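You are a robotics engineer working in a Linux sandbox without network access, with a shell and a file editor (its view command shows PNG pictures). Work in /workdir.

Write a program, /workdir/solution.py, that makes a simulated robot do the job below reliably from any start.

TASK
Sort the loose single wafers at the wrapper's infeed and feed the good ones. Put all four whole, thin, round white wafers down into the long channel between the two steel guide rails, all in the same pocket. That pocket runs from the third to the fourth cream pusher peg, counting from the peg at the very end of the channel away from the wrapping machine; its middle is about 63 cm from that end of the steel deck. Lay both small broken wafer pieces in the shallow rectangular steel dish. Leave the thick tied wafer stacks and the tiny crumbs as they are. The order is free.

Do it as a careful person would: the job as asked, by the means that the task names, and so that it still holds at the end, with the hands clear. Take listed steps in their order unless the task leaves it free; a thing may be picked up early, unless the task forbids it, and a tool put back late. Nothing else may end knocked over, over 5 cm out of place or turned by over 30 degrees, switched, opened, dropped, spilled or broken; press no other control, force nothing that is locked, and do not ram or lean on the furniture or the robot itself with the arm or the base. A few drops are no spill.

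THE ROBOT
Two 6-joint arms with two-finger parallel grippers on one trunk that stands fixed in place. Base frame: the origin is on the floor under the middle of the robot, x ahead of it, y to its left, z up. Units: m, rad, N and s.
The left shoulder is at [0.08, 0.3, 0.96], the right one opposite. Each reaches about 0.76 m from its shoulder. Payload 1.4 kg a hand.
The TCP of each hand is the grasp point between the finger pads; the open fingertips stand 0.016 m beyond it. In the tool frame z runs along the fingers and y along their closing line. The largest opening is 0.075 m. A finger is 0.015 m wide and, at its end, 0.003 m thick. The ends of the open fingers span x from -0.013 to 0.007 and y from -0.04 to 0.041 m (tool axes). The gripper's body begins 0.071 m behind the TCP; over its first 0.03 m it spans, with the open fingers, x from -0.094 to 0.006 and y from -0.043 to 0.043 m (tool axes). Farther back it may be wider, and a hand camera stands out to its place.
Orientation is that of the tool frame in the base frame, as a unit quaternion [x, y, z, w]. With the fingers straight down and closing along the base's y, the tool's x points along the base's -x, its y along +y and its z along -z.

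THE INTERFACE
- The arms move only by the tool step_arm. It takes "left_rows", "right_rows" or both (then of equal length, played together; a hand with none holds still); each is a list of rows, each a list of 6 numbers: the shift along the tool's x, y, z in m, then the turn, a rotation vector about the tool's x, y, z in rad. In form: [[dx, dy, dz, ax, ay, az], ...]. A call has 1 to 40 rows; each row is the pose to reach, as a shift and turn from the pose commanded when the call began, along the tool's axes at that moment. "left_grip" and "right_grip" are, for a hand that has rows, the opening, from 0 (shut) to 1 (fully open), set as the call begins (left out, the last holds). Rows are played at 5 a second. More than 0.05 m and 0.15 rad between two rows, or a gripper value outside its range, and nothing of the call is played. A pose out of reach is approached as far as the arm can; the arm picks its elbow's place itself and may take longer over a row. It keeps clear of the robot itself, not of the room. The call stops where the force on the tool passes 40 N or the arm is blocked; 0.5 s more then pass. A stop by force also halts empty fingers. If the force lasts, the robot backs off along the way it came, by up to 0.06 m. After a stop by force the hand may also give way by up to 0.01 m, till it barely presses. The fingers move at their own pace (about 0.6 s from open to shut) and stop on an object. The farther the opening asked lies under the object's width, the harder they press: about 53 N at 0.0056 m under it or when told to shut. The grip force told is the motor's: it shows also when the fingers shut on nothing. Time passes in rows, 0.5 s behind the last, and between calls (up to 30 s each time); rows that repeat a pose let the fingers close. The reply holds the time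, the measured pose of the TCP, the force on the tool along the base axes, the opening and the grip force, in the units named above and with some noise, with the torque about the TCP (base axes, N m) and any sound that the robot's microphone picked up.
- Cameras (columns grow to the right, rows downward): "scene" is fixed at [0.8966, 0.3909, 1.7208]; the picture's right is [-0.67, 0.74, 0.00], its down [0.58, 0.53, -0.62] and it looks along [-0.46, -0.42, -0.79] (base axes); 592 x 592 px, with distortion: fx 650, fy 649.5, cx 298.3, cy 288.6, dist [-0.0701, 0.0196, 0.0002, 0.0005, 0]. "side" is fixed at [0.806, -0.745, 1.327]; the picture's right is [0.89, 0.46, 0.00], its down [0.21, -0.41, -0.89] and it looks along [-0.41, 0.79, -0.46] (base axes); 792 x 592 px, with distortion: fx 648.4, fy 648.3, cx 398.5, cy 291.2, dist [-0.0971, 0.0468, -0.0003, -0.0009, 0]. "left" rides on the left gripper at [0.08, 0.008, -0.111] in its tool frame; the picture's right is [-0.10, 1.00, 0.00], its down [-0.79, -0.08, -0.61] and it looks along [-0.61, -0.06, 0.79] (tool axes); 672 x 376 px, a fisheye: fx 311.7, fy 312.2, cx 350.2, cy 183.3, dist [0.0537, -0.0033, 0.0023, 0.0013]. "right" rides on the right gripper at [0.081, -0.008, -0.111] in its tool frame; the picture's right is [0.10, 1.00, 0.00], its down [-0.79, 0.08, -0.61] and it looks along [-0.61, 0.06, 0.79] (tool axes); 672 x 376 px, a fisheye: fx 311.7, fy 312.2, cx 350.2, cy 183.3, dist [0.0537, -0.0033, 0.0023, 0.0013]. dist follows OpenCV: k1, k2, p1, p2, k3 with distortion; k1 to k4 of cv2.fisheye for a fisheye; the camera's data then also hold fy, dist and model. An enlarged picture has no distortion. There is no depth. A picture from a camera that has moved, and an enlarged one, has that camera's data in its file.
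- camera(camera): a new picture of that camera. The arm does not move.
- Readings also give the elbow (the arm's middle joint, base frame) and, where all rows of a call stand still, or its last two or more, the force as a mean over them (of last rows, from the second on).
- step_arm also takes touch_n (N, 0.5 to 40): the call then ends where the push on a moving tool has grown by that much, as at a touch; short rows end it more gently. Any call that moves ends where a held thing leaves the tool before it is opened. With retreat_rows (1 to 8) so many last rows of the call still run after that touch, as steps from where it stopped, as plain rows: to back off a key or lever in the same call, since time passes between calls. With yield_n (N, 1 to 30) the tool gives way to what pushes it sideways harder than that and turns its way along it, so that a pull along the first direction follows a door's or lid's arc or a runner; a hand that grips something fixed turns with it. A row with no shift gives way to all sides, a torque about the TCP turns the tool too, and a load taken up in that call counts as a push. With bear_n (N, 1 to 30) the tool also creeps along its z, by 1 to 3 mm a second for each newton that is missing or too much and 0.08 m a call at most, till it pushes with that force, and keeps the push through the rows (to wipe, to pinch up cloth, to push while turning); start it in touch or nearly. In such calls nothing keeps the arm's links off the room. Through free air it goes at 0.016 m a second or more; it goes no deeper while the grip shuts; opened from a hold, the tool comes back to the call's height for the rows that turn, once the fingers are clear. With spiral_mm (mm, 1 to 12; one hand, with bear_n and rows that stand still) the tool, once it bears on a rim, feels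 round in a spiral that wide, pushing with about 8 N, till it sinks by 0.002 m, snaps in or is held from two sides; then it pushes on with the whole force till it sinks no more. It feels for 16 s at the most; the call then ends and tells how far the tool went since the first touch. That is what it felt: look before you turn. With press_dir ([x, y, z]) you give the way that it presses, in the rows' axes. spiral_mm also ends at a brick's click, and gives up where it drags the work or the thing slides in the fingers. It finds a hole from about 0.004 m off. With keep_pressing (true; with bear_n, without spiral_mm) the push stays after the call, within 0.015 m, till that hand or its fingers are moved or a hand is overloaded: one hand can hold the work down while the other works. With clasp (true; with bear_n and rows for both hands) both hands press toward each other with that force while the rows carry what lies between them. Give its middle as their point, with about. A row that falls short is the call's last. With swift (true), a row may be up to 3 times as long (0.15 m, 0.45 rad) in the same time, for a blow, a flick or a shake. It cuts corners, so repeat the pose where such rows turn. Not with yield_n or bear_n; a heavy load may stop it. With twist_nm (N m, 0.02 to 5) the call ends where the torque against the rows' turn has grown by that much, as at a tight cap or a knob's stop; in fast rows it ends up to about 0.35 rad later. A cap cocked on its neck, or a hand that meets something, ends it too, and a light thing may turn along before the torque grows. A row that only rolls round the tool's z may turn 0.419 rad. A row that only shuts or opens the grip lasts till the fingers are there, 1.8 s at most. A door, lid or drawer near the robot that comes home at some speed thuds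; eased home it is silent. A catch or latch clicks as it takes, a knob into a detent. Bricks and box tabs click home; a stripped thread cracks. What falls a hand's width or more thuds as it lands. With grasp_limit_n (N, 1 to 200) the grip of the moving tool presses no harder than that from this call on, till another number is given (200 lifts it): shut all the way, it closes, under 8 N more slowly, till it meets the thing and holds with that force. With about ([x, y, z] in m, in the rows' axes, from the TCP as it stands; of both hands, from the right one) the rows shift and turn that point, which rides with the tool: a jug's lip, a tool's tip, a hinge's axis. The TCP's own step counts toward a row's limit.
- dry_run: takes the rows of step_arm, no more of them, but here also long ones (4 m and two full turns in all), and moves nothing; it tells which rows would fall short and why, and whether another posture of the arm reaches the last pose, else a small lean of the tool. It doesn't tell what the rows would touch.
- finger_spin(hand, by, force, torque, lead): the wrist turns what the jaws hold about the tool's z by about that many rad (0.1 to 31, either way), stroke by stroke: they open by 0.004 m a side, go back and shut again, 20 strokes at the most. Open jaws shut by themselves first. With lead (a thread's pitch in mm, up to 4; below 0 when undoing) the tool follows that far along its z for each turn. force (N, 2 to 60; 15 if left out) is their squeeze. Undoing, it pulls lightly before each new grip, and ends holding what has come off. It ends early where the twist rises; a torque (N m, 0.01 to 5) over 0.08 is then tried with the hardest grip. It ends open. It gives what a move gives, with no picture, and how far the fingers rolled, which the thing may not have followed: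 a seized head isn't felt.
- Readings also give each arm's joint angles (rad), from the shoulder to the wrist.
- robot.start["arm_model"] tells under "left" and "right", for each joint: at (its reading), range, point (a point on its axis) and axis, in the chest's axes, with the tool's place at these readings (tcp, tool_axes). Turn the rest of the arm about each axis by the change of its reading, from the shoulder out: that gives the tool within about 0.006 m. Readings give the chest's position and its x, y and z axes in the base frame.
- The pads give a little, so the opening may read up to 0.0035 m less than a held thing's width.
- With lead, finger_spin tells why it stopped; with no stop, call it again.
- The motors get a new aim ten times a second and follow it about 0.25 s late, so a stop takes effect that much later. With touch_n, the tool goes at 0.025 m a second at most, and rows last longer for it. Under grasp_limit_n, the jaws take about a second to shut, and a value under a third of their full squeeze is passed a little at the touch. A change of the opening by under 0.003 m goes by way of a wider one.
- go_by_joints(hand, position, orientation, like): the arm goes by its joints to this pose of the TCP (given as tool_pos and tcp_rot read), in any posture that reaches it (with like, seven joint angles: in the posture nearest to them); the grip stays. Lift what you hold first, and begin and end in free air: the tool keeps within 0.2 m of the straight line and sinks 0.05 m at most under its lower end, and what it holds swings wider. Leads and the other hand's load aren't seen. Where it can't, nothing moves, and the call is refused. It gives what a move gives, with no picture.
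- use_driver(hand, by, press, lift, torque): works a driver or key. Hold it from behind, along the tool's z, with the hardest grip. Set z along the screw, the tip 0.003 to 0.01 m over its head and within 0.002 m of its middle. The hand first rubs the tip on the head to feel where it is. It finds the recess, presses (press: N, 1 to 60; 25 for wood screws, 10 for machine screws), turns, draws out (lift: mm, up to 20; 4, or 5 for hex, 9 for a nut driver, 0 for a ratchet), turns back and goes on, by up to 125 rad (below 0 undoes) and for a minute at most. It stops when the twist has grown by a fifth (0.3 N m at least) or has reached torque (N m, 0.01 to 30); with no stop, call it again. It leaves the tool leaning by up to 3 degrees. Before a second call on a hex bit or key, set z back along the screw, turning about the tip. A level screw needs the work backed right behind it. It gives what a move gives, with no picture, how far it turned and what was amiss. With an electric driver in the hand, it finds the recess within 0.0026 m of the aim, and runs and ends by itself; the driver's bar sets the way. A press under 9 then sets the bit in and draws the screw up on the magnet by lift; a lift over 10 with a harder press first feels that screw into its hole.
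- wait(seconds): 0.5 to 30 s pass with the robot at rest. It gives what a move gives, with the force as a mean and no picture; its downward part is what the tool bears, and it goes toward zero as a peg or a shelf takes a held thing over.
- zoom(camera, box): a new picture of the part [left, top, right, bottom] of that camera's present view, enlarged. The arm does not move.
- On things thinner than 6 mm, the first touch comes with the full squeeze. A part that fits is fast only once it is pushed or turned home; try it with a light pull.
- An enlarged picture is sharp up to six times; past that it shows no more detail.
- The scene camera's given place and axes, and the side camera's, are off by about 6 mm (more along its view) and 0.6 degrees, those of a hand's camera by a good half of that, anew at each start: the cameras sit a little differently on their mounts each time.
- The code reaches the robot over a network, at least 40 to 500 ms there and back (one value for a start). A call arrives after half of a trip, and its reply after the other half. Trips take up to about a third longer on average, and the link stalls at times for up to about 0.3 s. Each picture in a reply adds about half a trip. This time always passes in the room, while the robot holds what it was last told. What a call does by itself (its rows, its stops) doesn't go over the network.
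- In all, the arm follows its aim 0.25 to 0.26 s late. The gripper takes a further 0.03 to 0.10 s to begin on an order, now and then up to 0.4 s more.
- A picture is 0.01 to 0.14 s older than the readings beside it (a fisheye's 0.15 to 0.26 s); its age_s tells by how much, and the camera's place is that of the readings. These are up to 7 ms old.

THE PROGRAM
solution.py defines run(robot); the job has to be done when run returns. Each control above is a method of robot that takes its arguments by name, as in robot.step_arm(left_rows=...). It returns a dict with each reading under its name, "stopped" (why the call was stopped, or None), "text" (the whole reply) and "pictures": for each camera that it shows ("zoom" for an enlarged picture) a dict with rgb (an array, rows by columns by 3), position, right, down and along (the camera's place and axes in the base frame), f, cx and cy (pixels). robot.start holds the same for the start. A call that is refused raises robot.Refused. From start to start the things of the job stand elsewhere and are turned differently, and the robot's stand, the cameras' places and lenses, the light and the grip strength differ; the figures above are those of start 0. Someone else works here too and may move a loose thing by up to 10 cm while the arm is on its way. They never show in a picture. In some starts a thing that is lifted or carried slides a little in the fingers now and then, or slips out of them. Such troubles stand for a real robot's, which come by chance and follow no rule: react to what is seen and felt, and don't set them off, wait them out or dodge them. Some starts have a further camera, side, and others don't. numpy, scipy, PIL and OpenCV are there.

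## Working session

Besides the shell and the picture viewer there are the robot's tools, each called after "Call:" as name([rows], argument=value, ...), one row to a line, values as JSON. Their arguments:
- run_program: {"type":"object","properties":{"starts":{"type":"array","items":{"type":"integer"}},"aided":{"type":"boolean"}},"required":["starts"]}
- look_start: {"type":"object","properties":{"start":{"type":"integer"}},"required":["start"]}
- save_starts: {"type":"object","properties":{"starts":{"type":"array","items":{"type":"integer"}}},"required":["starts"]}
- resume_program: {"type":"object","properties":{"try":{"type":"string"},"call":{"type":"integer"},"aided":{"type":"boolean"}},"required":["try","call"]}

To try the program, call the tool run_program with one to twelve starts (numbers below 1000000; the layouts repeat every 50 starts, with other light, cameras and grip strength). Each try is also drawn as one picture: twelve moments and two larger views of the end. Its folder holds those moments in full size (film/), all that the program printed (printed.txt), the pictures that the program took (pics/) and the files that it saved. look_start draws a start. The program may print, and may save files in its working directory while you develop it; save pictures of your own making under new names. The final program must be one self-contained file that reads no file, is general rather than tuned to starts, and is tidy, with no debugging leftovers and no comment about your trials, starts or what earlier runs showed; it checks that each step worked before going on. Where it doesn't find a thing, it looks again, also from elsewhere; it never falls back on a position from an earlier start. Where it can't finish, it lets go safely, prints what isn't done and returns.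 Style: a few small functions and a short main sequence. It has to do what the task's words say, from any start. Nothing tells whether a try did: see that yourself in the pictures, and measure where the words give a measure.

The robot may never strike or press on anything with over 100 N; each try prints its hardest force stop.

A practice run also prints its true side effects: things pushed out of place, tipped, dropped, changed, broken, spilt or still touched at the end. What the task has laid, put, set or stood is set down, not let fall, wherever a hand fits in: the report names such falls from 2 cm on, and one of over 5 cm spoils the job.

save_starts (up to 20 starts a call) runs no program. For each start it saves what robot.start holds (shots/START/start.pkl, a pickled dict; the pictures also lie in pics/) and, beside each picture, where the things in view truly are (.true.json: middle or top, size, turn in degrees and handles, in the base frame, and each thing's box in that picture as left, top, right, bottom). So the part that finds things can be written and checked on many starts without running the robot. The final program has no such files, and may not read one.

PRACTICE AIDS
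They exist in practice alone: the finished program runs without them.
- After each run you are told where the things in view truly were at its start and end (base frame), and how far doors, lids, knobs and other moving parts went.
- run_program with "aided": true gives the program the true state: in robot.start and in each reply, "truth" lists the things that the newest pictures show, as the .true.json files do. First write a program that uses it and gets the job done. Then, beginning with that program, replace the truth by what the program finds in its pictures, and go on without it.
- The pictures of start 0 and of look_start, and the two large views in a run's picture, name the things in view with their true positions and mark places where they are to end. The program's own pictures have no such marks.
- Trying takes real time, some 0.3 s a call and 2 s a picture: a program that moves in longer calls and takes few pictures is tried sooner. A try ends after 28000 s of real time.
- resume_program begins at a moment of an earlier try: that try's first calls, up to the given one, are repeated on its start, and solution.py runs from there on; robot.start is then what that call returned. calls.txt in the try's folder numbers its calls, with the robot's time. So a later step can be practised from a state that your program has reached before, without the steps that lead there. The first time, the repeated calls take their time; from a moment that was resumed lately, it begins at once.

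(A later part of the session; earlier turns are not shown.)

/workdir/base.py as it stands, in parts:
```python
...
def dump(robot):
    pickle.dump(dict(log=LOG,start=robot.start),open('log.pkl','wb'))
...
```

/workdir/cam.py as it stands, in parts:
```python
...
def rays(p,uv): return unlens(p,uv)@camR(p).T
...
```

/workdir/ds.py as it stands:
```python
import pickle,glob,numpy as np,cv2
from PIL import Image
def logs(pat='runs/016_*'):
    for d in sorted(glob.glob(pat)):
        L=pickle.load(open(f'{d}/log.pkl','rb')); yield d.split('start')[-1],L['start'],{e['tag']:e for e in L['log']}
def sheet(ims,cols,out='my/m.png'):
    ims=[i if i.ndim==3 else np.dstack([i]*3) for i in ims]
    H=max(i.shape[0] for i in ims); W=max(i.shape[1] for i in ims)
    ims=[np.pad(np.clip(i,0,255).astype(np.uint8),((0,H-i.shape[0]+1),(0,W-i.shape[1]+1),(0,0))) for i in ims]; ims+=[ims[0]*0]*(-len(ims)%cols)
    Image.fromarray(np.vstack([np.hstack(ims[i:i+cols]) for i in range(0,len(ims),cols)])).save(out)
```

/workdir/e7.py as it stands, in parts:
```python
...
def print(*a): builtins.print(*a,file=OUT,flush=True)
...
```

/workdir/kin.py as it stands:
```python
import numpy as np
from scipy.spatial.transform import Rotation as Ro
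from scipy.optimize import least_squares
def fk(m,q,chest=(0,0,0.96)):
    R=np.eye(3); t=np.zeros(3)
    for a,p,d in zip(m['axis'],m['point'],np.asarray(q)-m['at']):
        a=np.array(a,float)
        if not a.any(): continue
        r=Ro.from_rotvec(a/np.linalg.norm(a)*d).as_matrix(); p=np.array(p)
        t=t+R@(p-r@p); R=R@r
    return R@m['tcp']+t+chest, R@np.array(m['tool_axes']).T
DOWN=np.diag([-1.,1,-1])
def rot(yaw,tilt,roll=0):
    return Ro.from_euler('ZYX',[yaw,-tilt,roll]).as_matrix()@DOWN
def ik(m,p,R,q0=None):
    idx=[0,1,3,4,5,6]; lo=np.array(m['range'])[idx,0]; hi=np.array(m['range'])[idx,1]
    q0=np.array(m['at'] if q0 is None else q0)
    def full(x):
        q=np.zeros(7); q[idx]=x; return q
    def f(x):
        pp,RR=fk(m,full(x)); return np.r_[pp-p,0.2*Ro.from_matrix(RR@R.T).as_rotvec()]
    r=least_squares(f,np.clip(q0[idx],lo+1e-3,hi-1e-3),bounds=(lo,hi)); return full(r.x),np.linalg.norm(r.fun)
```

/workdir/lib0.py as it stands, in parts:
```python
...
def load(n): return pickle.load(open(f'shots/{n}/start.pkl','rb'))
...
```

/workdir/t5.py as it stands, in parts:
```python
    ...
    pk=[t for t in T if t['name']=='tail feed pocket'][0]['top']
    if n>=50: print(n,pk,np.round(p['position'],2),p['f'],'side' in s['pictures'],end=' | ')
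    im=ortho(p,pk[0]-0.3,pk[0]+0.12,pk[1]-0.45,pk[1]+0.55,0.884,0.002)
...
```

View /workdir/my/m.png

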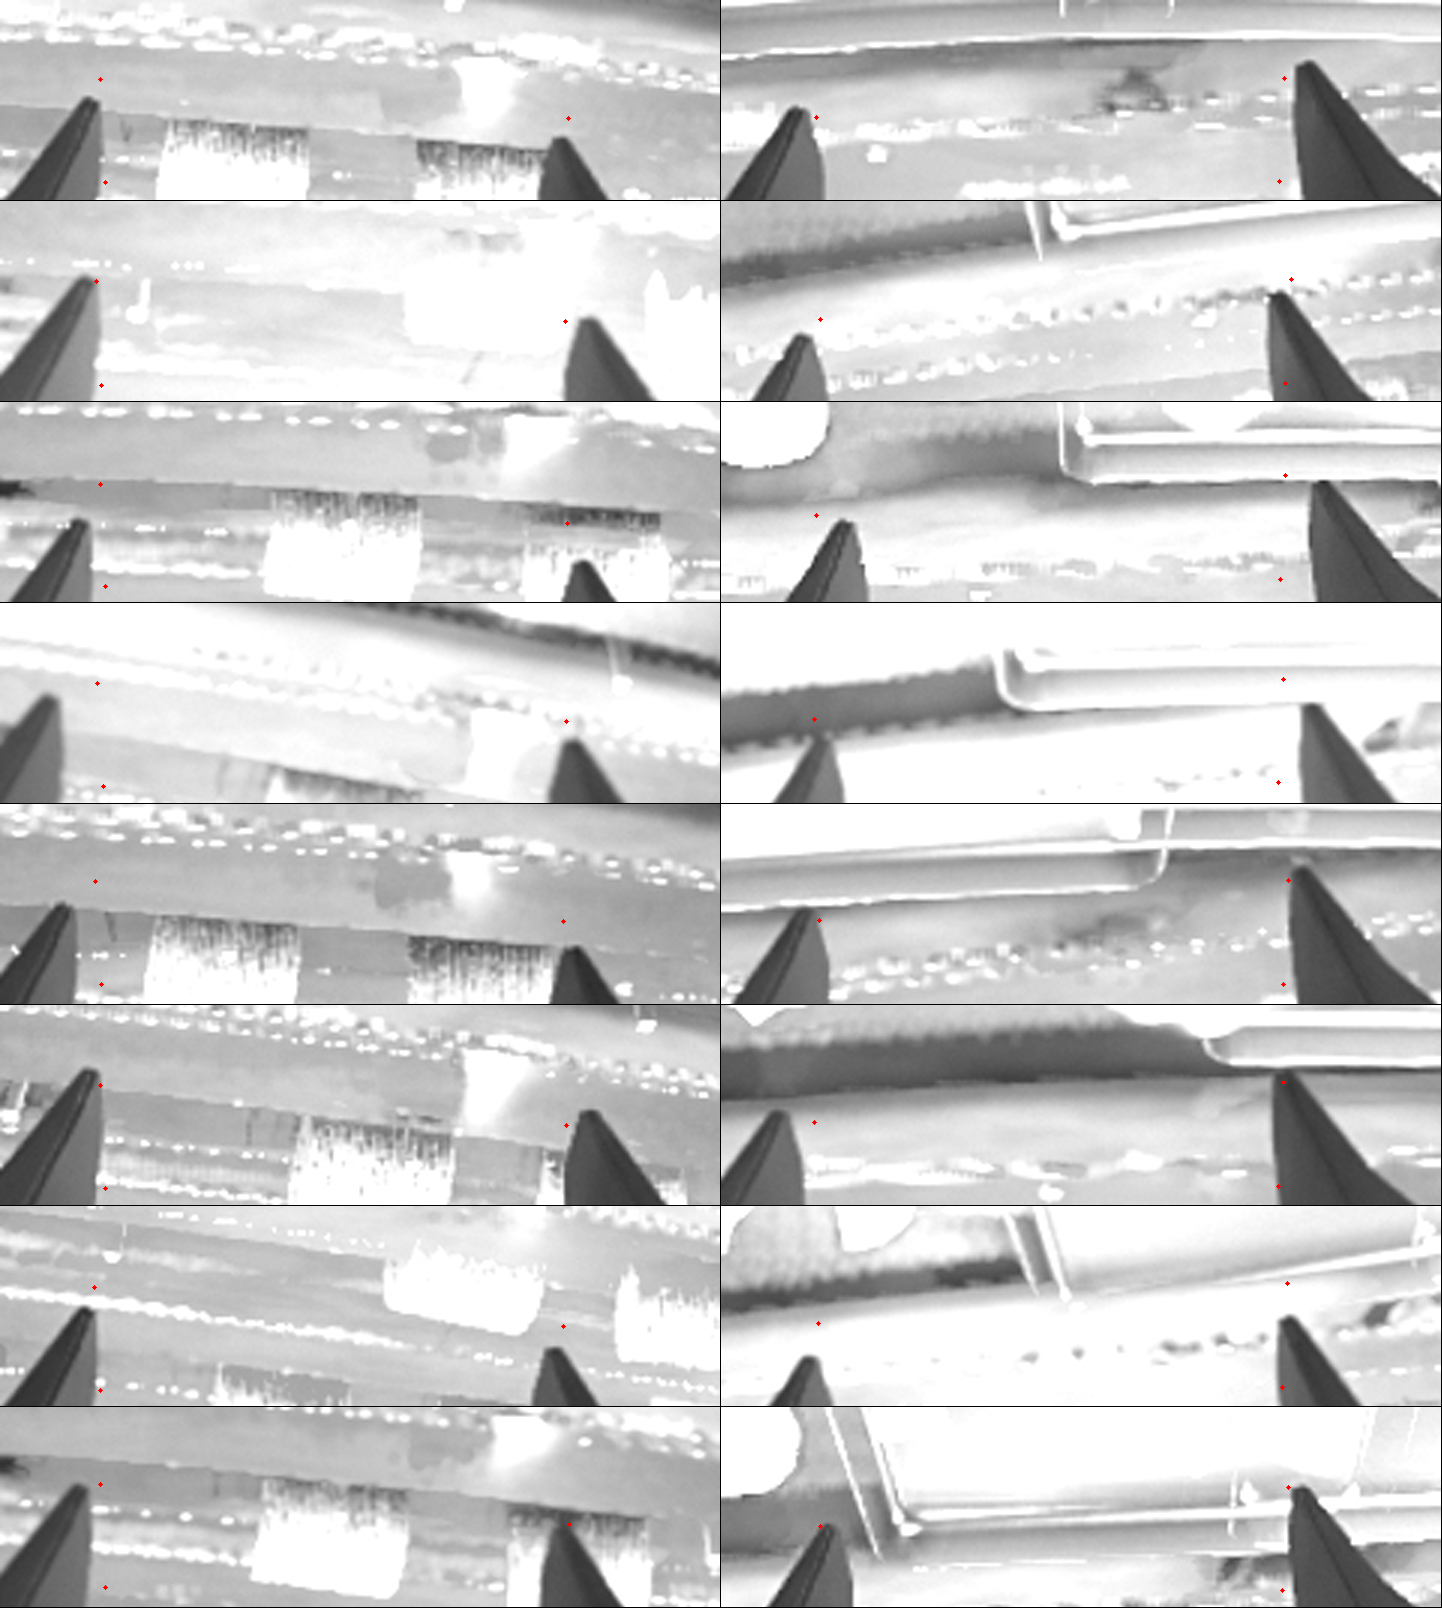

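```bash
cd /workdir; mkdir -p src; cat > src/p0_head.py <<'E'
"""Sorts the loose wafers at the wrapper's infeed: whole ones into the pocket, broken ones into the dish."""
import itertools

import cv2
import numpy as np
from scipy import ndimage
from scipy.optimize import least_squares
from scipy.spatial.transform import Rotation

# Sizes of the machine and of the goods (m).
DECK = 0.88
RAIL_TOP = 0.925
RAIL_OUTER, RAIL_INNER = 0.111, 0.042   # the near rail's edges, from the middle of the channel
DECK_FRONT = 0.275                      # the deck's front edge, from the middle of the channel
PEG_TOP, PEG_PITCH = 0.922, 0.215
RADIUS, THICKNESS = 0.037, 0.004
DISH_HALF, DISH_RIM, DISH_FLOOR = np.array([0.073, 0.108]), 0.905, 0.883
WAFERS, PIECES = 4, 2

UP = np.array([0.0, 0.0, 1.0])
AROUND = np.linspace(0, 2 * np.pi, 48, endpoint=False)
SPOKES = np.stack([np.cos(AROUND), np.sin(AROUND), 0 * AROUND], 1)


def turn(vector):
    return Rotation.from_rotvec(vector).as_matrix()


def length(vector):
    return np.linalg.norm(vector, axis=-1)


E
cat > src/p1_see.py <<'E'
# ---------------------------------------------------------------- seeing

class View:
    """A picture together with the lens and the place that it was taken from."""

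    def __init__(self, picture):
        self.picture = picture
        self.rgb = np.asarray(picture["rgb"], np.float32)
        self.grey = self.rgb.mean(2)
        self.origin = np.array(picture["position"], float)
        self.axes = np.array([picture["right"], picture["down"], picture["along"]], float).T

    def pixels(self, points):
        lens = self.picture
        x, y, z = np.moveaxis((points - self.origin) @ self.axes, -1, 0)
        off, z = np.hypot(x, y) + 1e-9, np.maximum(z, 1e-3)
        if lens.get("model") == "fisheye":
            angle = np.arctan2(off, z)
            scale = angle * np.polyval([*lens["dist"][::-1], 1], angle ** 2) / off
        else:
            k1, k2 = lens.get("dist", (0, 0))[:2]
            scale = np.polyval([k2, k1, 1], np.minimum(off / z, 1.2) ** 2) / z
        return np.stack([lens["f"] * scale * x + lens["cx"], lens.get("fy", lens["f"]) * scale * y + lens["cy"]], -1)

    def sees(self, points):
        uv = self.pixels(points)
        return np.all((uv > 2) & (uv < np.array(self.grey.shape[::-1]) - 3), -1)

    def sample(self, points, image=None):
        """The picture's values at a two-dimensional array of points of the room."""
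        u, v = np.moveaxis(self.pixels(points).astype(np.float32), -1, 0)
        return cv2.remap(self.grey if image is None else image, u, v, cv2.INTER_CUBIC, borderMode=cv2.BORDER_REPLICATE)


def grid(low, high, z, step):
    """Points of a level plane, x along the rows and y along the columns."""
    x, y = np.meshgrid(np.arange(low[0], high[0], step), np.arange(low[1], high[1], step), indexing="ij")
    return np.stack([x, y, np.full_like(x, z)], -1)


def peaks(score, size, least, most):
    """Indices of the highest local maxima, best first."""
    found = np.argwhere((score == ndimage.maximum_filter(score, size)) & (score > least))
    return sorted(map(tuple, found), key=lambda at: -score[at])[:most]


def on_plane(origin, rays, z):
    return origin + rays * ((z - origin[2]) / rays[..., 2:])


def trace_rim(view, middle, slack):
    """Sharp bright-to-dark edges about a wafer's radius from a point, with their noise in metres."""
    radii = np.arange(RADIUS - slack, RADIUS + slack, 0.00025)
    rim = middle + RADIUS * SPOKES
    ahead, aside = (view.pixels(rim + 0.001 * way) - view.pixels(rim) for way in (SPOKES, np.cross(UP, SPOKES)))
    pixel = 0.001 * length(aside) / np.abs(ahead[:, 0] * aside[:, 1] - ahead[:, 1] * aside[:, 0])
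    points = middle + radii[None, :, None] * SPOKES[:, None]
    step = (1.2 * pixel[:, None] * SPOKES)[:, None]
    inner, outer = view.sample(points - step), view.sample(points + step)
    face = np.median(view.sample(middle + RADIUS * np.array([0.3, 0.6])[None, :, None] * SPOKES[:, None]))
    drop = np.where(inner > 0.7 * face, inner - outer, 0) / face
    rim = points[np.arange(len(points)), drop.argmax(1)]
    good = (drop.max(1) > 0.1) & view.sees(rim)
    return rim[good], np.hypot(0.4 * pixel[good], 0.0005)


def fit_ellipse(rim, noise, middle):
    """Middle of a slightly warped circle through the rim's points, and which points lie on it."""
    angle = np.arctan2(*(rim - middle)[:, 1::-1].T)
    terms = np.stack([np.cos(angle), np.sin(angle), np.ones_like(angle), np.cos(2 * angle), np.sin(2 * angle)], 1)
    misfit, weight = length(rim - middle) - RADIUS, np.ones(len(rim))
    for _ in range(12):
        shape = np.linalg.solve(terms.T * weight @ terms + np.diag([0.01, 0.01, 0.1, 0.1, 0.1]), terms.T * weight @ misfit)
        error = (misfit - terms @ shape) / noise
        weight = 1 / (1 + (error / 1.5) ** 2)
    return middle + [*shape[:2], 0], np.abs(error) < 2.5


def find_wafers(view, low, high, z):
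    """Whole wafers whose top lies near the height z, each as its middle, its rim's points and their noise."""
    points = grid(np.subtract(low, 0.05), np.add(high, 0.05), z, 0.002)
    slope = np.gradient(ndimage.gaussian_filter(view.sample(points), 1.2))
    slope = slope * view.sees(points) / (np.hypot(*slope) + 4)
    offset = np.mgrid[-25:26, -25:26] * 0.002
    radius = np.hypot(*offset) + 1e-9
    ring = np.exp(-0.5 * ((radius - RADIUS) / 0.0035) ** 2)
    score = -sum(cv2.filter2D(s, -1, o / radius * ring / ring.sum()) for s, o in zip(slope, offset))
    found = []
    for at in peaks(score, 15, 0.15, 10):
        middle = points[at]
        for slack in (0.012, 0.008):
            rim, noise = trace_rim(view, middle, slack)
            middle, good = fit_ellipse(rim, noise, middle)
        inside = np.all((middle[:2] > low) & (middle[:2] < high))
        if inside and good.sum() >= 27 and all(length(middle - other[0]) > 0.02 for other in found):
            found.append((middle, rim[good], noise[good]))
    return found


E
cat > tw.py <<'E'
from ds import *
exec(open('src/p0_head.py').read()+open('src/p1_see.py').read())
import time
for n,s,E in logs():
    out=[]
    for tag,e in E.items():
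        v=View(e['pic']); x0=s['right_tool_pos'][0]
        W=[np.array(t['centre']) for t in s['truth'] if t['name']=='single sago wafer']
        t=time.time(); F=find_wafers(v,(x0+0.03,-0.5),(x0+0.26,0.5),0.884); t=time.time()-t
        vis=sum(v.sees(w+RADIUS*SPOKES).mean()>0.8 for w in W)
        bad=[f[0][:2].round(2) for f in F if min(length(f[0]-w) for w in W)>0.06]
        out.append(f'{tag}:{len(F)}/{vis}'+(str(bad) if bad else ''))
    print(n,' '.join(out),round(t,2))
E
python3 tw.py
```

```text
102 rA:4/4 rB:1/0 rC:4/4 rw0:3/3 rw1:4/4 rw2:5/4[array([0.49, 0.09])] rw3:4/2[array([0.51, 0.4 ])] lA:4/4 lB:4/3 lC:1/0 lw0:5/4[array([ 0.54, -0.26])] lw1:4/4 lw2:4/4 0.08
105 rA:4/2 rB:0/0 rC:4/1 rw0:4/4 rw1:4/4 rw2:4/4 rw3:3/3 lA:4/4 lB:4/4 lC:0/0 lw0:4/3 lw1:4/4 lw2:4/4 0.07
107 rA:4/3 rB:0/0 rC:4/4 rw0:3/3 rw1:4/4 rw2:5/4[array([0.53, 0.44])] rw3:3/2 lA:4/4 lB:4/4 lC:2/1 lw0:4/4 lw1:4/4 lw2:4/4 0.07
24 rA:4/3[array([0.5 , 0.05])] rB:2/0[array([0.49, 0.04])] rC:5/4[array([0.47, 0.32])] rw0:0/3 rw1:5/4[array([ 0.5 , -0.01]), array([ 0.48, -0.04]), array([0.52, 0.25])] rw2:6/3[array([0.52, 0.23]), array([ 0.5 , -0.04]), array([0.49, 0.09]), array([0.51, 0.12])] rw3:4/2[array([0.51, 0.35]), array([0.49, 0.05])] lA:4/4 lB:4/4 lC:1/0 lw0:4/4[array([ 0.47, -0.22]), array([ 0.48, -0.36])] lw1:4/4[array([ 0.48, -0.36])] lw2:4/4[array([ 0.47, -0.35])] 0.1
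29 rA:4/4 rB:0/0 rC:4/4 rw0:3/3 rw1:4/4 rw2:5/4[array([0.45, 0.08])] rw3:3/3 lA:4/4 lB:4/3 lC:2/1 lw0:4/4 lw1:4/4 lw2:4/4 0.07
58 rA:4/4 rB:0/0 rC:5/4[array([ 0.53, -0.49])] rw0:3/3 rw1:5/4[array([0.49, 0.2 ])] rw2:6/4[array([0.49, 0.27]), array([0.55, 0.4 ])] rw3:3/3 lA:4/4 lB:4/4 lC:0/0 lw0:4/3 lw1:4/4 lw2:4/4 0.07
60 rA:4/3 rB:0/0 rC:6/3[array([ 0.64, -0.32]), array([ 0.63, -0.44])] rw0:4/3 rw1:7/4[array([0.62, 0.27]), array([0.6 , 0.17]), array([0.59, 0.24])] rw2:5/4[array([0.58, 0.22])] rw3:3/3 lA:4/4 lB:5/4[array([0.57, 0.22])] lC:0/0 lw0:3/2 lw1:4/4 lw2:4/4 0.07
64 rA:5/4[array([0.42, 0.14])] rB:0/0 rC:6/4[array([0.45, 0.13]), array([ 0.55, -0.41])] rw0:4/3 rw1:4/4 rw2:4/4 rw3:3/3 lA:4/4 lB:4/4 lC:1/0 lw0:4/4 lw1:4/4 lw2:4/4 0.07
70 rA:4/2 rB:0/0 rC:4/4 rw0:3/3 rw1:4/4 rw2:4/4 rw3:3/3 lA:4/4 lB:4/4 lC:2/1 lw0:4/4 lw1:5/4[array([ 0.56, -0.28])] lw2:5/4[array([ 0.55, -0.4 ])] 0.07
73 rA:4/2 rB:0/0 rC:4/2 rw0:4/3 rw1:5/4[array([0.56, 0.24])] rw2:5/3[array([0.56, 0.25])] rw3:3/2 lA:5/4[array([0.55, 0.22])] lB:4/4 lC:0/0 lw0:4/3 lw1:4/4 lw2:4/4 0.07
```

```bash
cd /workdir; cat > tw2.py <<'E'
# ground-truth camera poses for the dataset (joint model fitted with the true wafer places), cached
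from ds import *
exec(open('src/p0_head.py').read()+open('src/p1_see.py').read())
from kin import fk
def jac(m,q):
    R=np.eye(3); t=np.zeros(3); A=[];Pn=[]
    for a,p,d in zip(m['axis'],m['point'],np.asarray(q)-m['at']):
        a=np.array(a,float)
        if not a.any(): continue
        A.append(R@a); Pn.append(R@p+t+[0,0,.96])
        r=turn(a/np.linalg.norm(a)*d); p=np.array(p)
        t=t+R@(p-r@p); R=R@r
    return np.array(A),np.array(Pn)
def posed(e,x,y=np.zeros(6)):
    A,Pn=e['J']; piv=e['p']; d=x[:6]
    w=d@A+e['R']@x[6:9]+y[3:]; t=sum(d[j]*np.cross(A[j],piv-Pn[j]) for j in range(6))+e['R']@x[9:12]+y[:3]
    v=e['v0']; Q=turn(w); return piv+t+Q@(v.origin-piv),Q
GT={}
for n,s,E in logs():
    x0=s['right_tool_pos'][0]
    for h in ('right','left'):
        es=[e for e in E.values() if e['hand']==h]
        for e in es: e['J']=jac(s['arm_model'][h],e['q']); e['v0']=View(e['pic'])
        W=[np.array(t['centre'])+[0,0,.002] for t in s['truth'] if t['name']=='single sago wafer']
        x=np.zeros(14); pr=np.r_[[.04]*6,[.005]*3,[.005]*3,.002,1]
        for it,(use,gate) in enumerate(((es[:1],.07),(es[:3],.03),(es,.025),(es,.012))):
            O=[]
            for e in use:
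                v=View(e['pic']); v.origin,Q=posed(e,x); v.axes=Q@v.axes
                for m,rim,noise in find_wafers(v,(x0+0.03,-0.5),(x0+0.26,0.3),0.884):
                    w=min(W,key=lambda w:length(w-m))
                    if length(w-m)<gate and noise.max()<0.002: O.append((e,(rim-v.origin)@Q,noise,w))
            def f(x):
                out=[]
                for e,r,noise,w in O:
                    o,Q=posed(e,x); out.append((length(on_plane(o,r@Q.T,.884)-w)-RADIUS-x[12]-x[13]*np.sqrt(noise**2-.0005**2)/.4)/noise)
                return np.concatenate(out+[2*x/pr])
            r=least_squares(f,x,x_scale=pr,loss='soft_l1' if it else 'linear'); x=r.x
        print(n,h[0],len(O),'rms %.2f'%np.sqrt(np.mean(r.fun[:-14]**2)),np.degrees(x[:6]).round(1),(x[9:12]*1e3).round(1),'dR %.2f bias px %.2f'%(x[12]*1e3,x[13]))
        for e in es: GT[n,e['tag']]=posed(e,x)
pickle.dump(GT,open('gt.pkl','wb'))
E
python3 tw2.py
```

```text
102 r 23 rms 1.61 [ 0.1  0.1  1.7  1.4 -0.5  0.6] [-10.7  -2.5  -5. ] dR -0.03 bias px -0.12
102 l 18 rms 0.99 [ 0.3 -0.3  0.3 -2.9 -0.2  0.8] [ 2.5 -1.7 -1.9] dR -0.26 bias px 0.17
105 r 23 rms 1.22 [-1.9  2.3 -1.5  3.4 -1.3  0.6] [-10.4   7.   -3.2] dR -0.22 bias px 0.29
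105 l 19 rms 1.06 [ 0.5  0.8 -0.  -1.8  1.  -2.4] [  6.9   1.3 -13.3] dR 0.26 bias px -0.13
107 r 22 rms 1.09 [-0.2  1.3 -0.1 -0.5  0.3  2.3] [-0.2  0.4 -2.4] dR -0.25 bias px -0.02
107 l 18 rms 1.44 [-0.3  1.5 -0.5 -1.  -1.8  0.7] [  3.1  -2.1 -13.3] dR -0.35 bias px 0.06
24 r 25 rms 2.65 [-2.8  3.2 -0.1  4.7 -2.4 -5.8] [-24.7  13.3   2.7] dR -0.31 bias px -0.16
24 l 19 rms 1.31 [-1.1  1.6 -0.3  1.8  0.2 -1.5] [-5.1 -6.7 -4.7] dR -0.12 bias px 0.16
29 r 22 rms 1.14 [-0.2  0.2  0.7  1.3 -1.2 -0.2] [-10.2  -0.9   6.6] dR -0.07 bias px -0.13
29 l 19 rms 1.19 [ 0.1  0.8  0.5 -0.5  1.7 -0.4] [-6.  -3.3 -7.6] dR -0.10 bias px 0.03
58 r 22 rms 1.47 [-1.5  1.7 -1.   2.2 -1.4 -3.8] [-9.7  6.5 -2.1] dR -0.07 bias px -0.17
58 l 18 rms 1.02 [-0.3  1.5 -1.4  0.5 -0.2  2.8] [-0.9  3.9 -5.1] dR 0.27 bias px -0.05
60 r 23 rms 1.04 [ 0.4  0.3  0.4 -0.5  1.5 -3.1] [ 3.4  4.1 -8.9] dR -0.31 bias px 0.08
60 l 19 rms 0.96 [ 0.1  1.4 -1.2  1.3  1.7  0.5] [ 3.5 -2.2 -6.9] dR 0.06 bias px 0.07
64 r 23 rms 1.05 [ 0.1  0.8  0.1 -0.6  1.1 -0.1] [-0.4  4.7 -9.4] dR -0.39 bias px 0.25
64 l 20 rms 1.11 [-1.2  1.8 -0.3  2.1 -1.5  0.3] [ -5.5  -0.5 -12.6] dR -0.09 bias px -0.00
70 r 22 rms 1.26 [-0.5  0.9  0.8 -0.5 -1.6 -0.6] [ -7.6  -0.9 -10.9] dR -0.16 bias px 0.03
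70 l 18 rms 1.22 [ 0.3  0.6  0.1 -2.5 -0.4 -1.1] [ 6.   2.7 -9.7] dR 0.04 bias px 0.01
73 r 23 rms 1.16 [-1.   1.6 -0.5  0.8 -0.9 -1.9] [ -3.4   8.1 -12.5] dR -0.34 bias px 0.16
73 l 19 rms 1.03 [-1.8  1.7 -1.9  1.2 -3.1 -2.1] [-2.8 -2.3 -6.4] dR 0.23 bias px 0.04
```

```bash
cd /workdir; cat > src/p2_pegs.py <<'E'
def find_pegs(view, low, high):
    """Tops of the pusher pegs: bright cream spots in a row along y, a pitch apart. Gives their numbers and places."""
    points = grid(low, high, PEG_TOP, 0.002)
    red, green, blue = np.moveaxis(view.sample(points, view.rgb), -1, 0)
    cream = (red + green) / 2 + 2 * ((red + green) / 2 - blue)
    spot = ndimage.gaussian_filter(cream, 1.3) * view.sees(points)
    beside = ndimage.maximum_filter(spot, (3, 17))
    spot = spot - np.maximum(np.roll(beside, 15, 1), np.roll(beside, -15, 1))
    found = peaks(spot, 9, 8, 30)
    places, strength = np.array([points[at] for at in found]), np.array([spot[at] for at in found])
    best = (0, [], [])
    for one, other in itertools.permutations(places, 2):
        count = round((other - one)[1] / PEG_PITCH)
        pitch = (other - one) / max(count, 1)
        if count < 1 or abs(pitch[1] - PEG_PITCH) > 0.015 or abs(pitch[0]) > 0.025:
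            continue
        numbers = np.round((places - one)[:, 1] / pitch[1]).astype(int)
        in_row = length((places - one - numbers[:, None] * pitch) / [0.009, 0.009, 1]) < 1
        if strength[in_row].sum() > best[0]:
            best = (strength[in_row].sum(), numbers[in_row], places[in_row])
    DBG.update(spot=spot,strength=strength,places=places)
    return best[1:]


E
cat > tp.py <<'E'
from ds import *
DBG={}
exec(open('src/p0_head.py').read()+open('src/p1_see.py').read()+open('src/p2_pegs.py').read())
GT=pickle.load(open('gt.pkl','rb'))
def gtview(n,e):
    v=View(e['pic']); v.origin,Q=GT[n,e['tag']]; v.axes=Q@v.axes; return v
ims=[]
for n,s,E in logs():
    pk=np.array([t for t in s['truth'] if t['name']=='tail feed pocket'][0]['top'])
    for tag in ('rA','rB'):
        v=gtview(n,E[tag]); lo,hi=(pk[0]-0.13,-0.95),(pk[0]+0.1,0.25)
        k,P=find_pegs(v,lo,hi); o=np.argsort(k); k=k[o]; P=P[o]
        j=np.round((P[:,1]-pk[1]+0.5375)/.215)
        st=[int(DBG['strength'][length(DBG['places']-p).argmin()]) for p in P]
        oth=[int(x) for x,p in zip(DBG['strength'],DBG['places']) if length(P-p).min()>0][:4]
        print(n,tag,j.astype(int),'dx',((P[:,0]-pk[0])*1e3).round(),'dy',((P[:,1]-pk[1]+.5375-j*.215)*1e3).round(),st,oth)
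        if tag=='rB':
            im=v.sample(grid((pk[0]-0.2,-0.95),(pk[0]+0.1,0.25),PEG_TOP,.002),v.rgb)[::-1,::-1]; ims.append(im)
sheet(ims,2)
E
python3 tp.py
```

```text
102 rA [0 2 3] dx [-24. -14. -14.] dy [31.  1. -6.] [74, 56, 62] [84, 78, 62, 59]
102 rB [0 1 1 2 3] dx [-18.  -8. -20.  -8.  -6.] dy [23.  4. 10. -3. -8.] [84, 100, 73, 97, 90] [48, 47, 47, 45]
105 rA [0 1 2 3] dx [-22. -10. -10. -12.] dy [ 17.   2.  -3. -10.] [102, 88, 83, 67] [73, 63, 50, 49]
105 rB [0 1 2 3] dx [-18.  -8. -10. -12.] dy [  5.  -6. -11. -18.] [112, 106, 91, 70] [87, 40, 39, 31]
107 rA [0 2 3 4] dx [-26. -14. -14. -12.] dy [ 27.  -1.  -8. -19.] [89, 78, 70, 61] [88, 75, 75, 57]
107 rB [1 2 3 4] dx [-12. -10.  -8.  -6.] dy [  6.  -3.  -6. -13.] [104, 101, 74, 38] [88, 68, 61, 55]
24 rA [2 3] dx [-98. -96.] dy [17. 26.] [59, 41] [58, 53, 53, 42]
24 rB [0 1 2 3] dx [-26. -14. -12. -10.] dy [ 15.  -4. -13. -20.] [74, 86, 86, 81] [48, 48, 43, 38]
29 rA [0 2 3] dx [-24. -12. -14.] dy [29.  1. -8.] [80, 91, 76] [94, 84, 75, 52]
29 rB [0 1 2 3] dx [-18.  -8.  -8.  -6.] dy [21.  4. -3. -8.] [83, 113, 104, 101] [52, 52, 51, 44]
58 rA [0 1 2 3] dx [-24. -12. -12. -12.] dy [ 23.   4.  -3. -10.] [112, 90, 90, 72] [84, 73, 52, 39]
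58 rB [0 1 2 3] dx [-20. -10. -10. -10.] dy [ 15.  -2.  -7. -14.] [109, 124, 124, 105] [52, 52, 47, 39]
60 rA [0 2 3] dx [-26. -12. -12.] dy [ 21.  -3. -10.] [71, 51, 55] [77, 47, 29, 27]
60 rB [0 1 2 3] dx [-22. -10. -10. -10.] dy [ 15.  -0.  -7. -12.] [92, 84, 56, 60] [87, 39, 33, 29]
64 rA [1 2 3 4] dx [-10. -12. -12. -12.] dy [  6.   1.  -8. -15.] [65, 71, 60, 38] [80, 58, 58, 51]
64 rB [0 1 2 3 4] dx [-20. -10. -10. -10. -10.] dy [ 19.   4.  -3. -10. -21.] [72, 88, 81, 79, 35] [56, 56, 41, 32]
70 rA [0 1 2 4] dx [-24. -34. -36. -52.] dy [ 29.  18.  -1. -21.] [62, 69, 48, 34] [62, 54, 53, 43]
70 rB [0 1 2 3] dx [-22. -12. -10.  -8.] dy [ 21.   2.  -5. -12.] [73, 101, 86, 80] [61, 35, 24, 19]
73 rA [0 1 2] dx [-26. -12. -12.] dy [21.  4. -3.] [88, 75, 65] [77, 71, 67, 67]
73 rB [0 1 2 3] dx [-22. -10. -10. -12.] dy [ 11.  -2.  -9. -16.] [102, 85, 85, 82] [78, 68, 59, 53]
```

View /workdir/my/m.png

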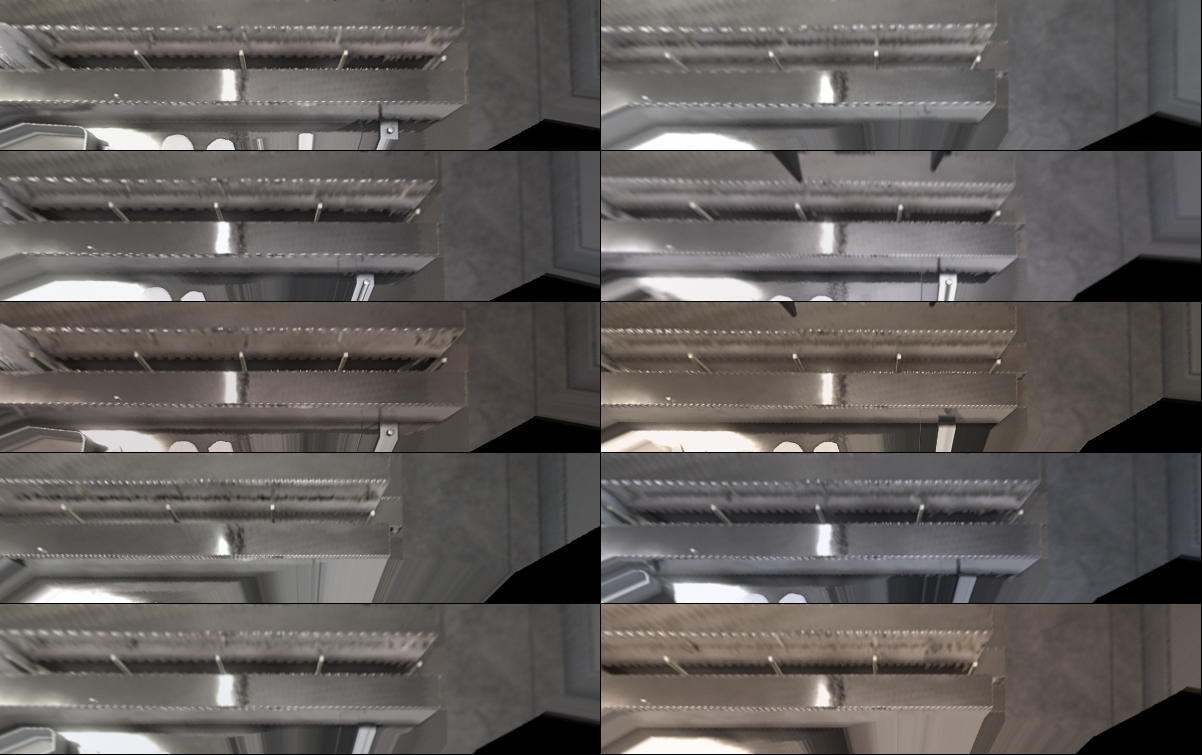

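```bash
cd /workdir; sed -i 's/PEG_TOP, PEG_PITCH = 0.922/PEG_TOP, PEG_PITCH = 0.914/' src/p0_head.py
cat > tf.py <<'E'
from ds import *
exec(open('src/p0_head.py').read()+open('src/p1_see.py').read())
def find_tips(views,es):
    step=0.0002
    out=[];crops=[]
    for side in (-1,1):
        local=grid((-0.025,0.02),(0.025,0.065),0.016,step)*[1,side,1]
        light=np.log(np.max([v.sample(e['p']+local@e['R'].T) for v,e in zip(views,es)],0)+10)
        wedge=np.zeros((81,81),np.uint8)
        poly=np.array(POLY)/step/1000+[30,70]
        cv2.fillPoly(wedge,[np.round(poly*16).astype(np.int32)],1,shift=4)
        k=-ndimage.gaussian_laplace(wedge.astype(np.float32),3,mode='nearest')
        k-=k.mean()
        score=-cv2.filter2D(light,-1,k,anchor=(30,70))
        score[:70]=0
        at=np.unravel_index(score.argmax(),score.shape)
        out.append(local[at]); crops.append(cv2.getRectSubPix(np.exp(light)-10,(140,140),(float(at[1]+15),float(at[0]-40))))
    return out,crops
POLY=[(-1.3,0),(1.3,0),(11,-15),(-3,-15)]
acc={}
for n,s,E in logs():
    for h in 'rl':
        es=[E[h+k] for k in 'AB']; o,c=find_tips([View(e['pic']) for e in es],es)
        es2=[E[h+k] for k in ('C','w0')]; o2,c2=find_tips([View(e['pic']) for e in es2],es2)
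        print(n,h,(np.array(o)[:,:2]*1e3).round(1).tolist(),((np.array(o2)-o)[:,:2]*1e3).round(1).tolist())
        for i in (0,1): acc.setdefault((h,i),[]).append(c[i]/np.median(c[i]))
ims=[]
for k,v in acc.items():
    im=cv2.resize(np.median(v,0).astype(np.float32)*200,None,fx=3,fy=3); im=np.dstack([im]*3).clip(0,255).astype(np.uint8)
    cv2.polylines(im,[np.round((np.array(POLY)*5+[55,110])*3).astype(np.int32)],True,(255,0,0)); ims.append(im)
sheet(ims,4)
E
python3 tf.py
```

```text
102 r [[3.0, -39.6], [3.4, 38.0]] [[-0.4, 0.0], [-0.4, 0.0]]
102 l [[9.4, -41.0], [9.6, 41.6]] [[0.2, 0.4], [0.2, 0.4]]
105 r [[7.2, -39.6], [8.2, 42.2]] [[-0.4, -0.4], [0.4, 0.2]]
105 l [[4.6, -42.0], [4.0, 36.0]] [[0.4, 0.4], [0.4, 0.4]]
107 r [[-1.4, -42.0], [0.2, 43.6]] [[0.4, 0.6], [-0.2, -0.2]]
107 l [[5.6, -34.0], [5.8, 44.0]] [[0.2, 0.4], [0.2, 0.2]]
24 r [[3.8, -46.2], [3.6, 40.4]] [[-0.6, -0.8], [0.2, -0.2]]
24 l [[3.4, -38.2], [1.6, 42.8]] [[0.2, 0.4], [0.4, 0.0]]
29 r [[1.8, -43.8], [2.6, 41.6]] [[-4.6, -3.2], [0.4, 0.0]]
29 l [[10.0, -40.2], [8.8, 40.4]] [[-1.0, 0.0], [-0.6, -0.2]]
58 r [[9.6, -39.6], [10.4, 41.4]] [[-0.2, 0.0], [0.0, -0.2]]
58 l [[10.0, -43.8], [9.0, 38.2]] [[-0.4, 0.6], [-0.6, 0.2]]
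60 r [[2.8, -39.4], [2.8, 37.8]] [[-9.6, -6.6], [-0.2, 0.0]]
60 l [[1.0, -41.6], [-0.0, 38.2]] [[0.8, 0.2], [-1.6, 0.8]]
64 r [[5.4, -41.8], [6.2, 37.8]] [[0.6, 0.6], [0.4, -0.2]]
64 l [[7.2, -37.4], [6.4, 40.0]] [[-0.4, 0.4], [-0.4, 0.2]]
70 r [[8.0, -40.6], [8.8, 38.2]] [[0.6, 0.2], [0.2, -0.4]]
70 l [[5.4, -43.0], [4.4, 37.4]] [[-0.2, 0.2], [-0.2, 0.0]]
73 r [[6.6, -41.4], [6.6, 36.4]] [[0.0, 0.0], [0.2, 0.0]]
73 l [[10.4, -43.6], [9.2, 38.0]] [[0.6, 0.4], [0.8, -0.6]]
```

View /workdir/my/m.png

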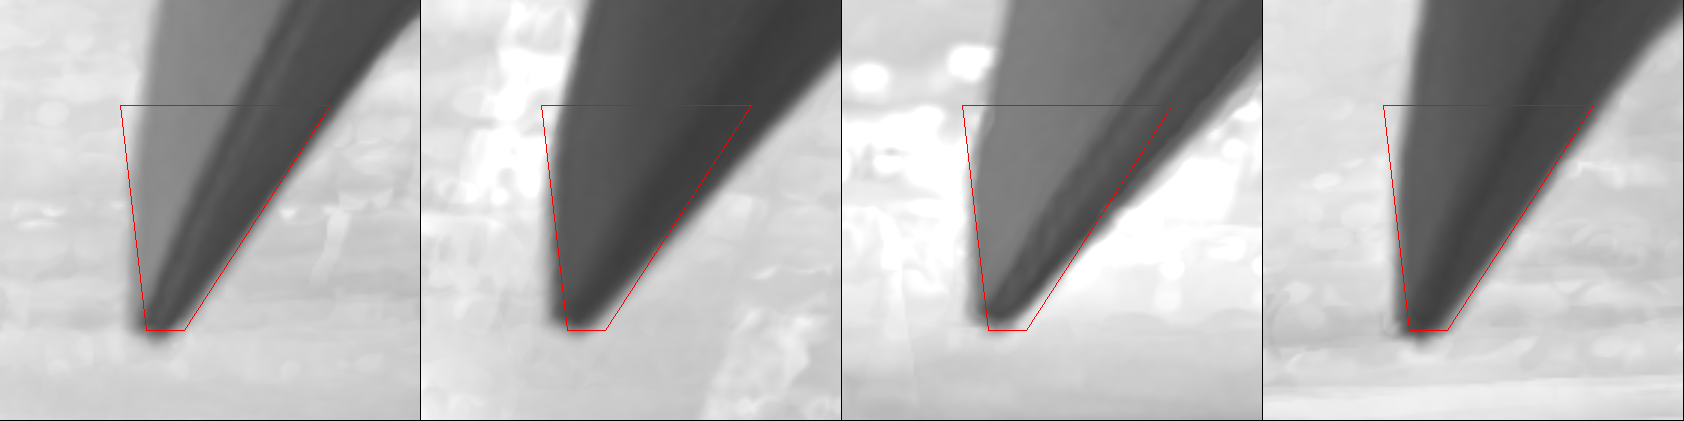

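```bash
cd /workdir; cat > src/p3_mount.py <<'E'
def find_mount(views):
    """How far a hand's camera sits from its given place (tool axes), from the outline of the open fingertips."""
    outline = [(x, 0.0375, 0.016, 0, -1, 0) for x in np.linspace(-0.003, 0.006, 8)]
    outline += [(0.007, y, 0.016, 1, 0, 0) for y in (0.0385, 0.039, 0.0395)]
    outline += [(0.007, 0.0405 + 0.14 * s, 0.016 - s, 0.5, 0.8, 0) for s in np.linspace(0.002, 0.024, 10)]
    outline = np.concatenate([outline, np.multiply(outline, [1, -1, 1] * 2)])
    view = views[-1]
    light = np.log(np.max([each.grey for each in views], 0) + 10)
    best = np.zeros(3)
    for step, blur in ((0.0012, 0.0011), (0.0003, 0.0006)):
        shifts = best + step * np.mgrid[-10:11, -10:11, -12:13].reshape(3, -1).T
        edge = outline[:, :3] - shifts[:, None]
        outer, inner = (view.sample(view.from_tool(edge + side * blur * outline[:, 3:]), light) for side in (1, -1))
        best = shifts[np.tanh((outer - inner) / 0.5).sum(1).argmax()]
    return best


E
cat > tf.py <<'E'
from ds import *
exec(open('src/p0_head.py').read()+open('src/p1_see.py').read()+open('src/p3_mount.py').read())
import time
def V(e):
    v=View(e['pic']); v.from_tool=lambda P:e['p']+P@e['R'].T; return v
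for n,s,E in logs():
    for h in 'rl':
        t=time.time(); a=find_mount([V(E[h+k]) for k in 'AB']); t=time.time()-t
        print(n,h,(a*1e3).round(1),[((find_mount([V(E[h+k]) for k in ks])-a)*1e3).round(1).tolist() for ks in (('C','w0'),('A',),('A','B','C','w0','w1','w2'))])
print(t)
E
python3 tf.py
```

```text
102 r [ 5.4  0.9 -3. ] [[0.0, 0.0, -0.0], [-0.6, 0.3, 1.8], [-0.3, -0.3, 0.3]]
102 l [-5.1 -0.9  4.5] [[0.0, 0.0, 0.3], [0.0, 0.3, 0.3], [-2.7, -0.6, -1.2]]
105 r [-3.3 -1.2  4.2] [[0.3, 0.3, -0.3], [0.3, 0.3, -0.3], [0.6, 0.0, -0.6]]
105 l [ 3.3  2.4 -1.5] [[0.0, 0.0, -0.6], [0.3, 0.6, -0.6], [-0.3, 0.0, 0.0]]
107 r [ 1.2 -0.6  8.7] [[0.6, 0.3, -0.6], [0.6, 0.9, -0.6], [0.6, 0.0, -0.3]]
107 l [ 2.4 -5.4 -2.4] [[0.0, 0.0, 0.0], [0.3, 0.3, 0.3], [0.3, -0.3, -0.3]]
24 r [-3.3  3.6 11.1] [[-0.3, 0.3, 0.3], [-0.3, 0.0, 0.3], [0.3, 0.0, 0.0]]
24 l [ 3.  -2.1  2.7] [[-0.3, -0.3, 0.0], [-0.3, -0.3, 0.0], [-0.3, -0.3, 0.0]]
29 r [-0.9  1.5  8.4] [[0.3, -0.3, -0.9], [0.3, 0.3, 0.3], [0.3, 0.3, -0.6]]
29 l [-3.  -0.3  0.9] [[0.6, 0.0, 0.6], [0.3, 0.3, 0.3], [0.3, -0.3, 0.3]]
58 r [-4.5 -0.6  2.4] [[0.3, 0.0, -0.3], [0.0, 0.0, 0.3], [0.3, 0.0, -0.3]]
58 l [-4.5  2.4  3.6] [[-0.3, 0.3, 0.6], [0.0, 0.3, 0.3], [-0.6, 0.0, 0.9]]
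60 r [ 5.7  1.2 -2.7] [[0.6, -0.3, -0.6], [0.3, -0.3, -0.3], [0.3, -0.3, -0.6]]
60 l [5.4 1.8 0.9] [[0.0, -0.3, -0.3], [0.0, -0.3, 0.0], [0.3, -0.3, 0.0]]
64 r [ 0.9  1.5 -0.9] [[0.3, 0.3, -0.3], [0.3, 0.6, 0.3], [0.0, 0.6, -0.6]]
64 l [ 2.1 -1.2 -3.6] [[0.0, 0.0, -0.3], [0.3, -0.3, -0.9], [0.6, 0.3, -0.6]]
70 r [-0.6  1.5 -1.8] [[-0.3, -0.3, 0.0], [-0.3, -0.3, 0.6], [-0.3, -0.6, 0.0]]
70 l [0.6 2.4 1.5] [[0.3, 0.0, 0.6], [0.3, 0.0, 0.3], [0.0, -0.3, 0.6]]
73 r [ 2.1  2.4 -3. ] [[-0.3, 0.3, 0.3], [-0.3, 0.3, 0.0], [-0.3, 0.3, 0.3]]
73 l [-4.2  2.7  2.1] [[-0.3, 0.0, -0.3], [-0.3, -0.6, -0.0], [-0.6, 0.3, -0.0]]
0.26375389099121094
```

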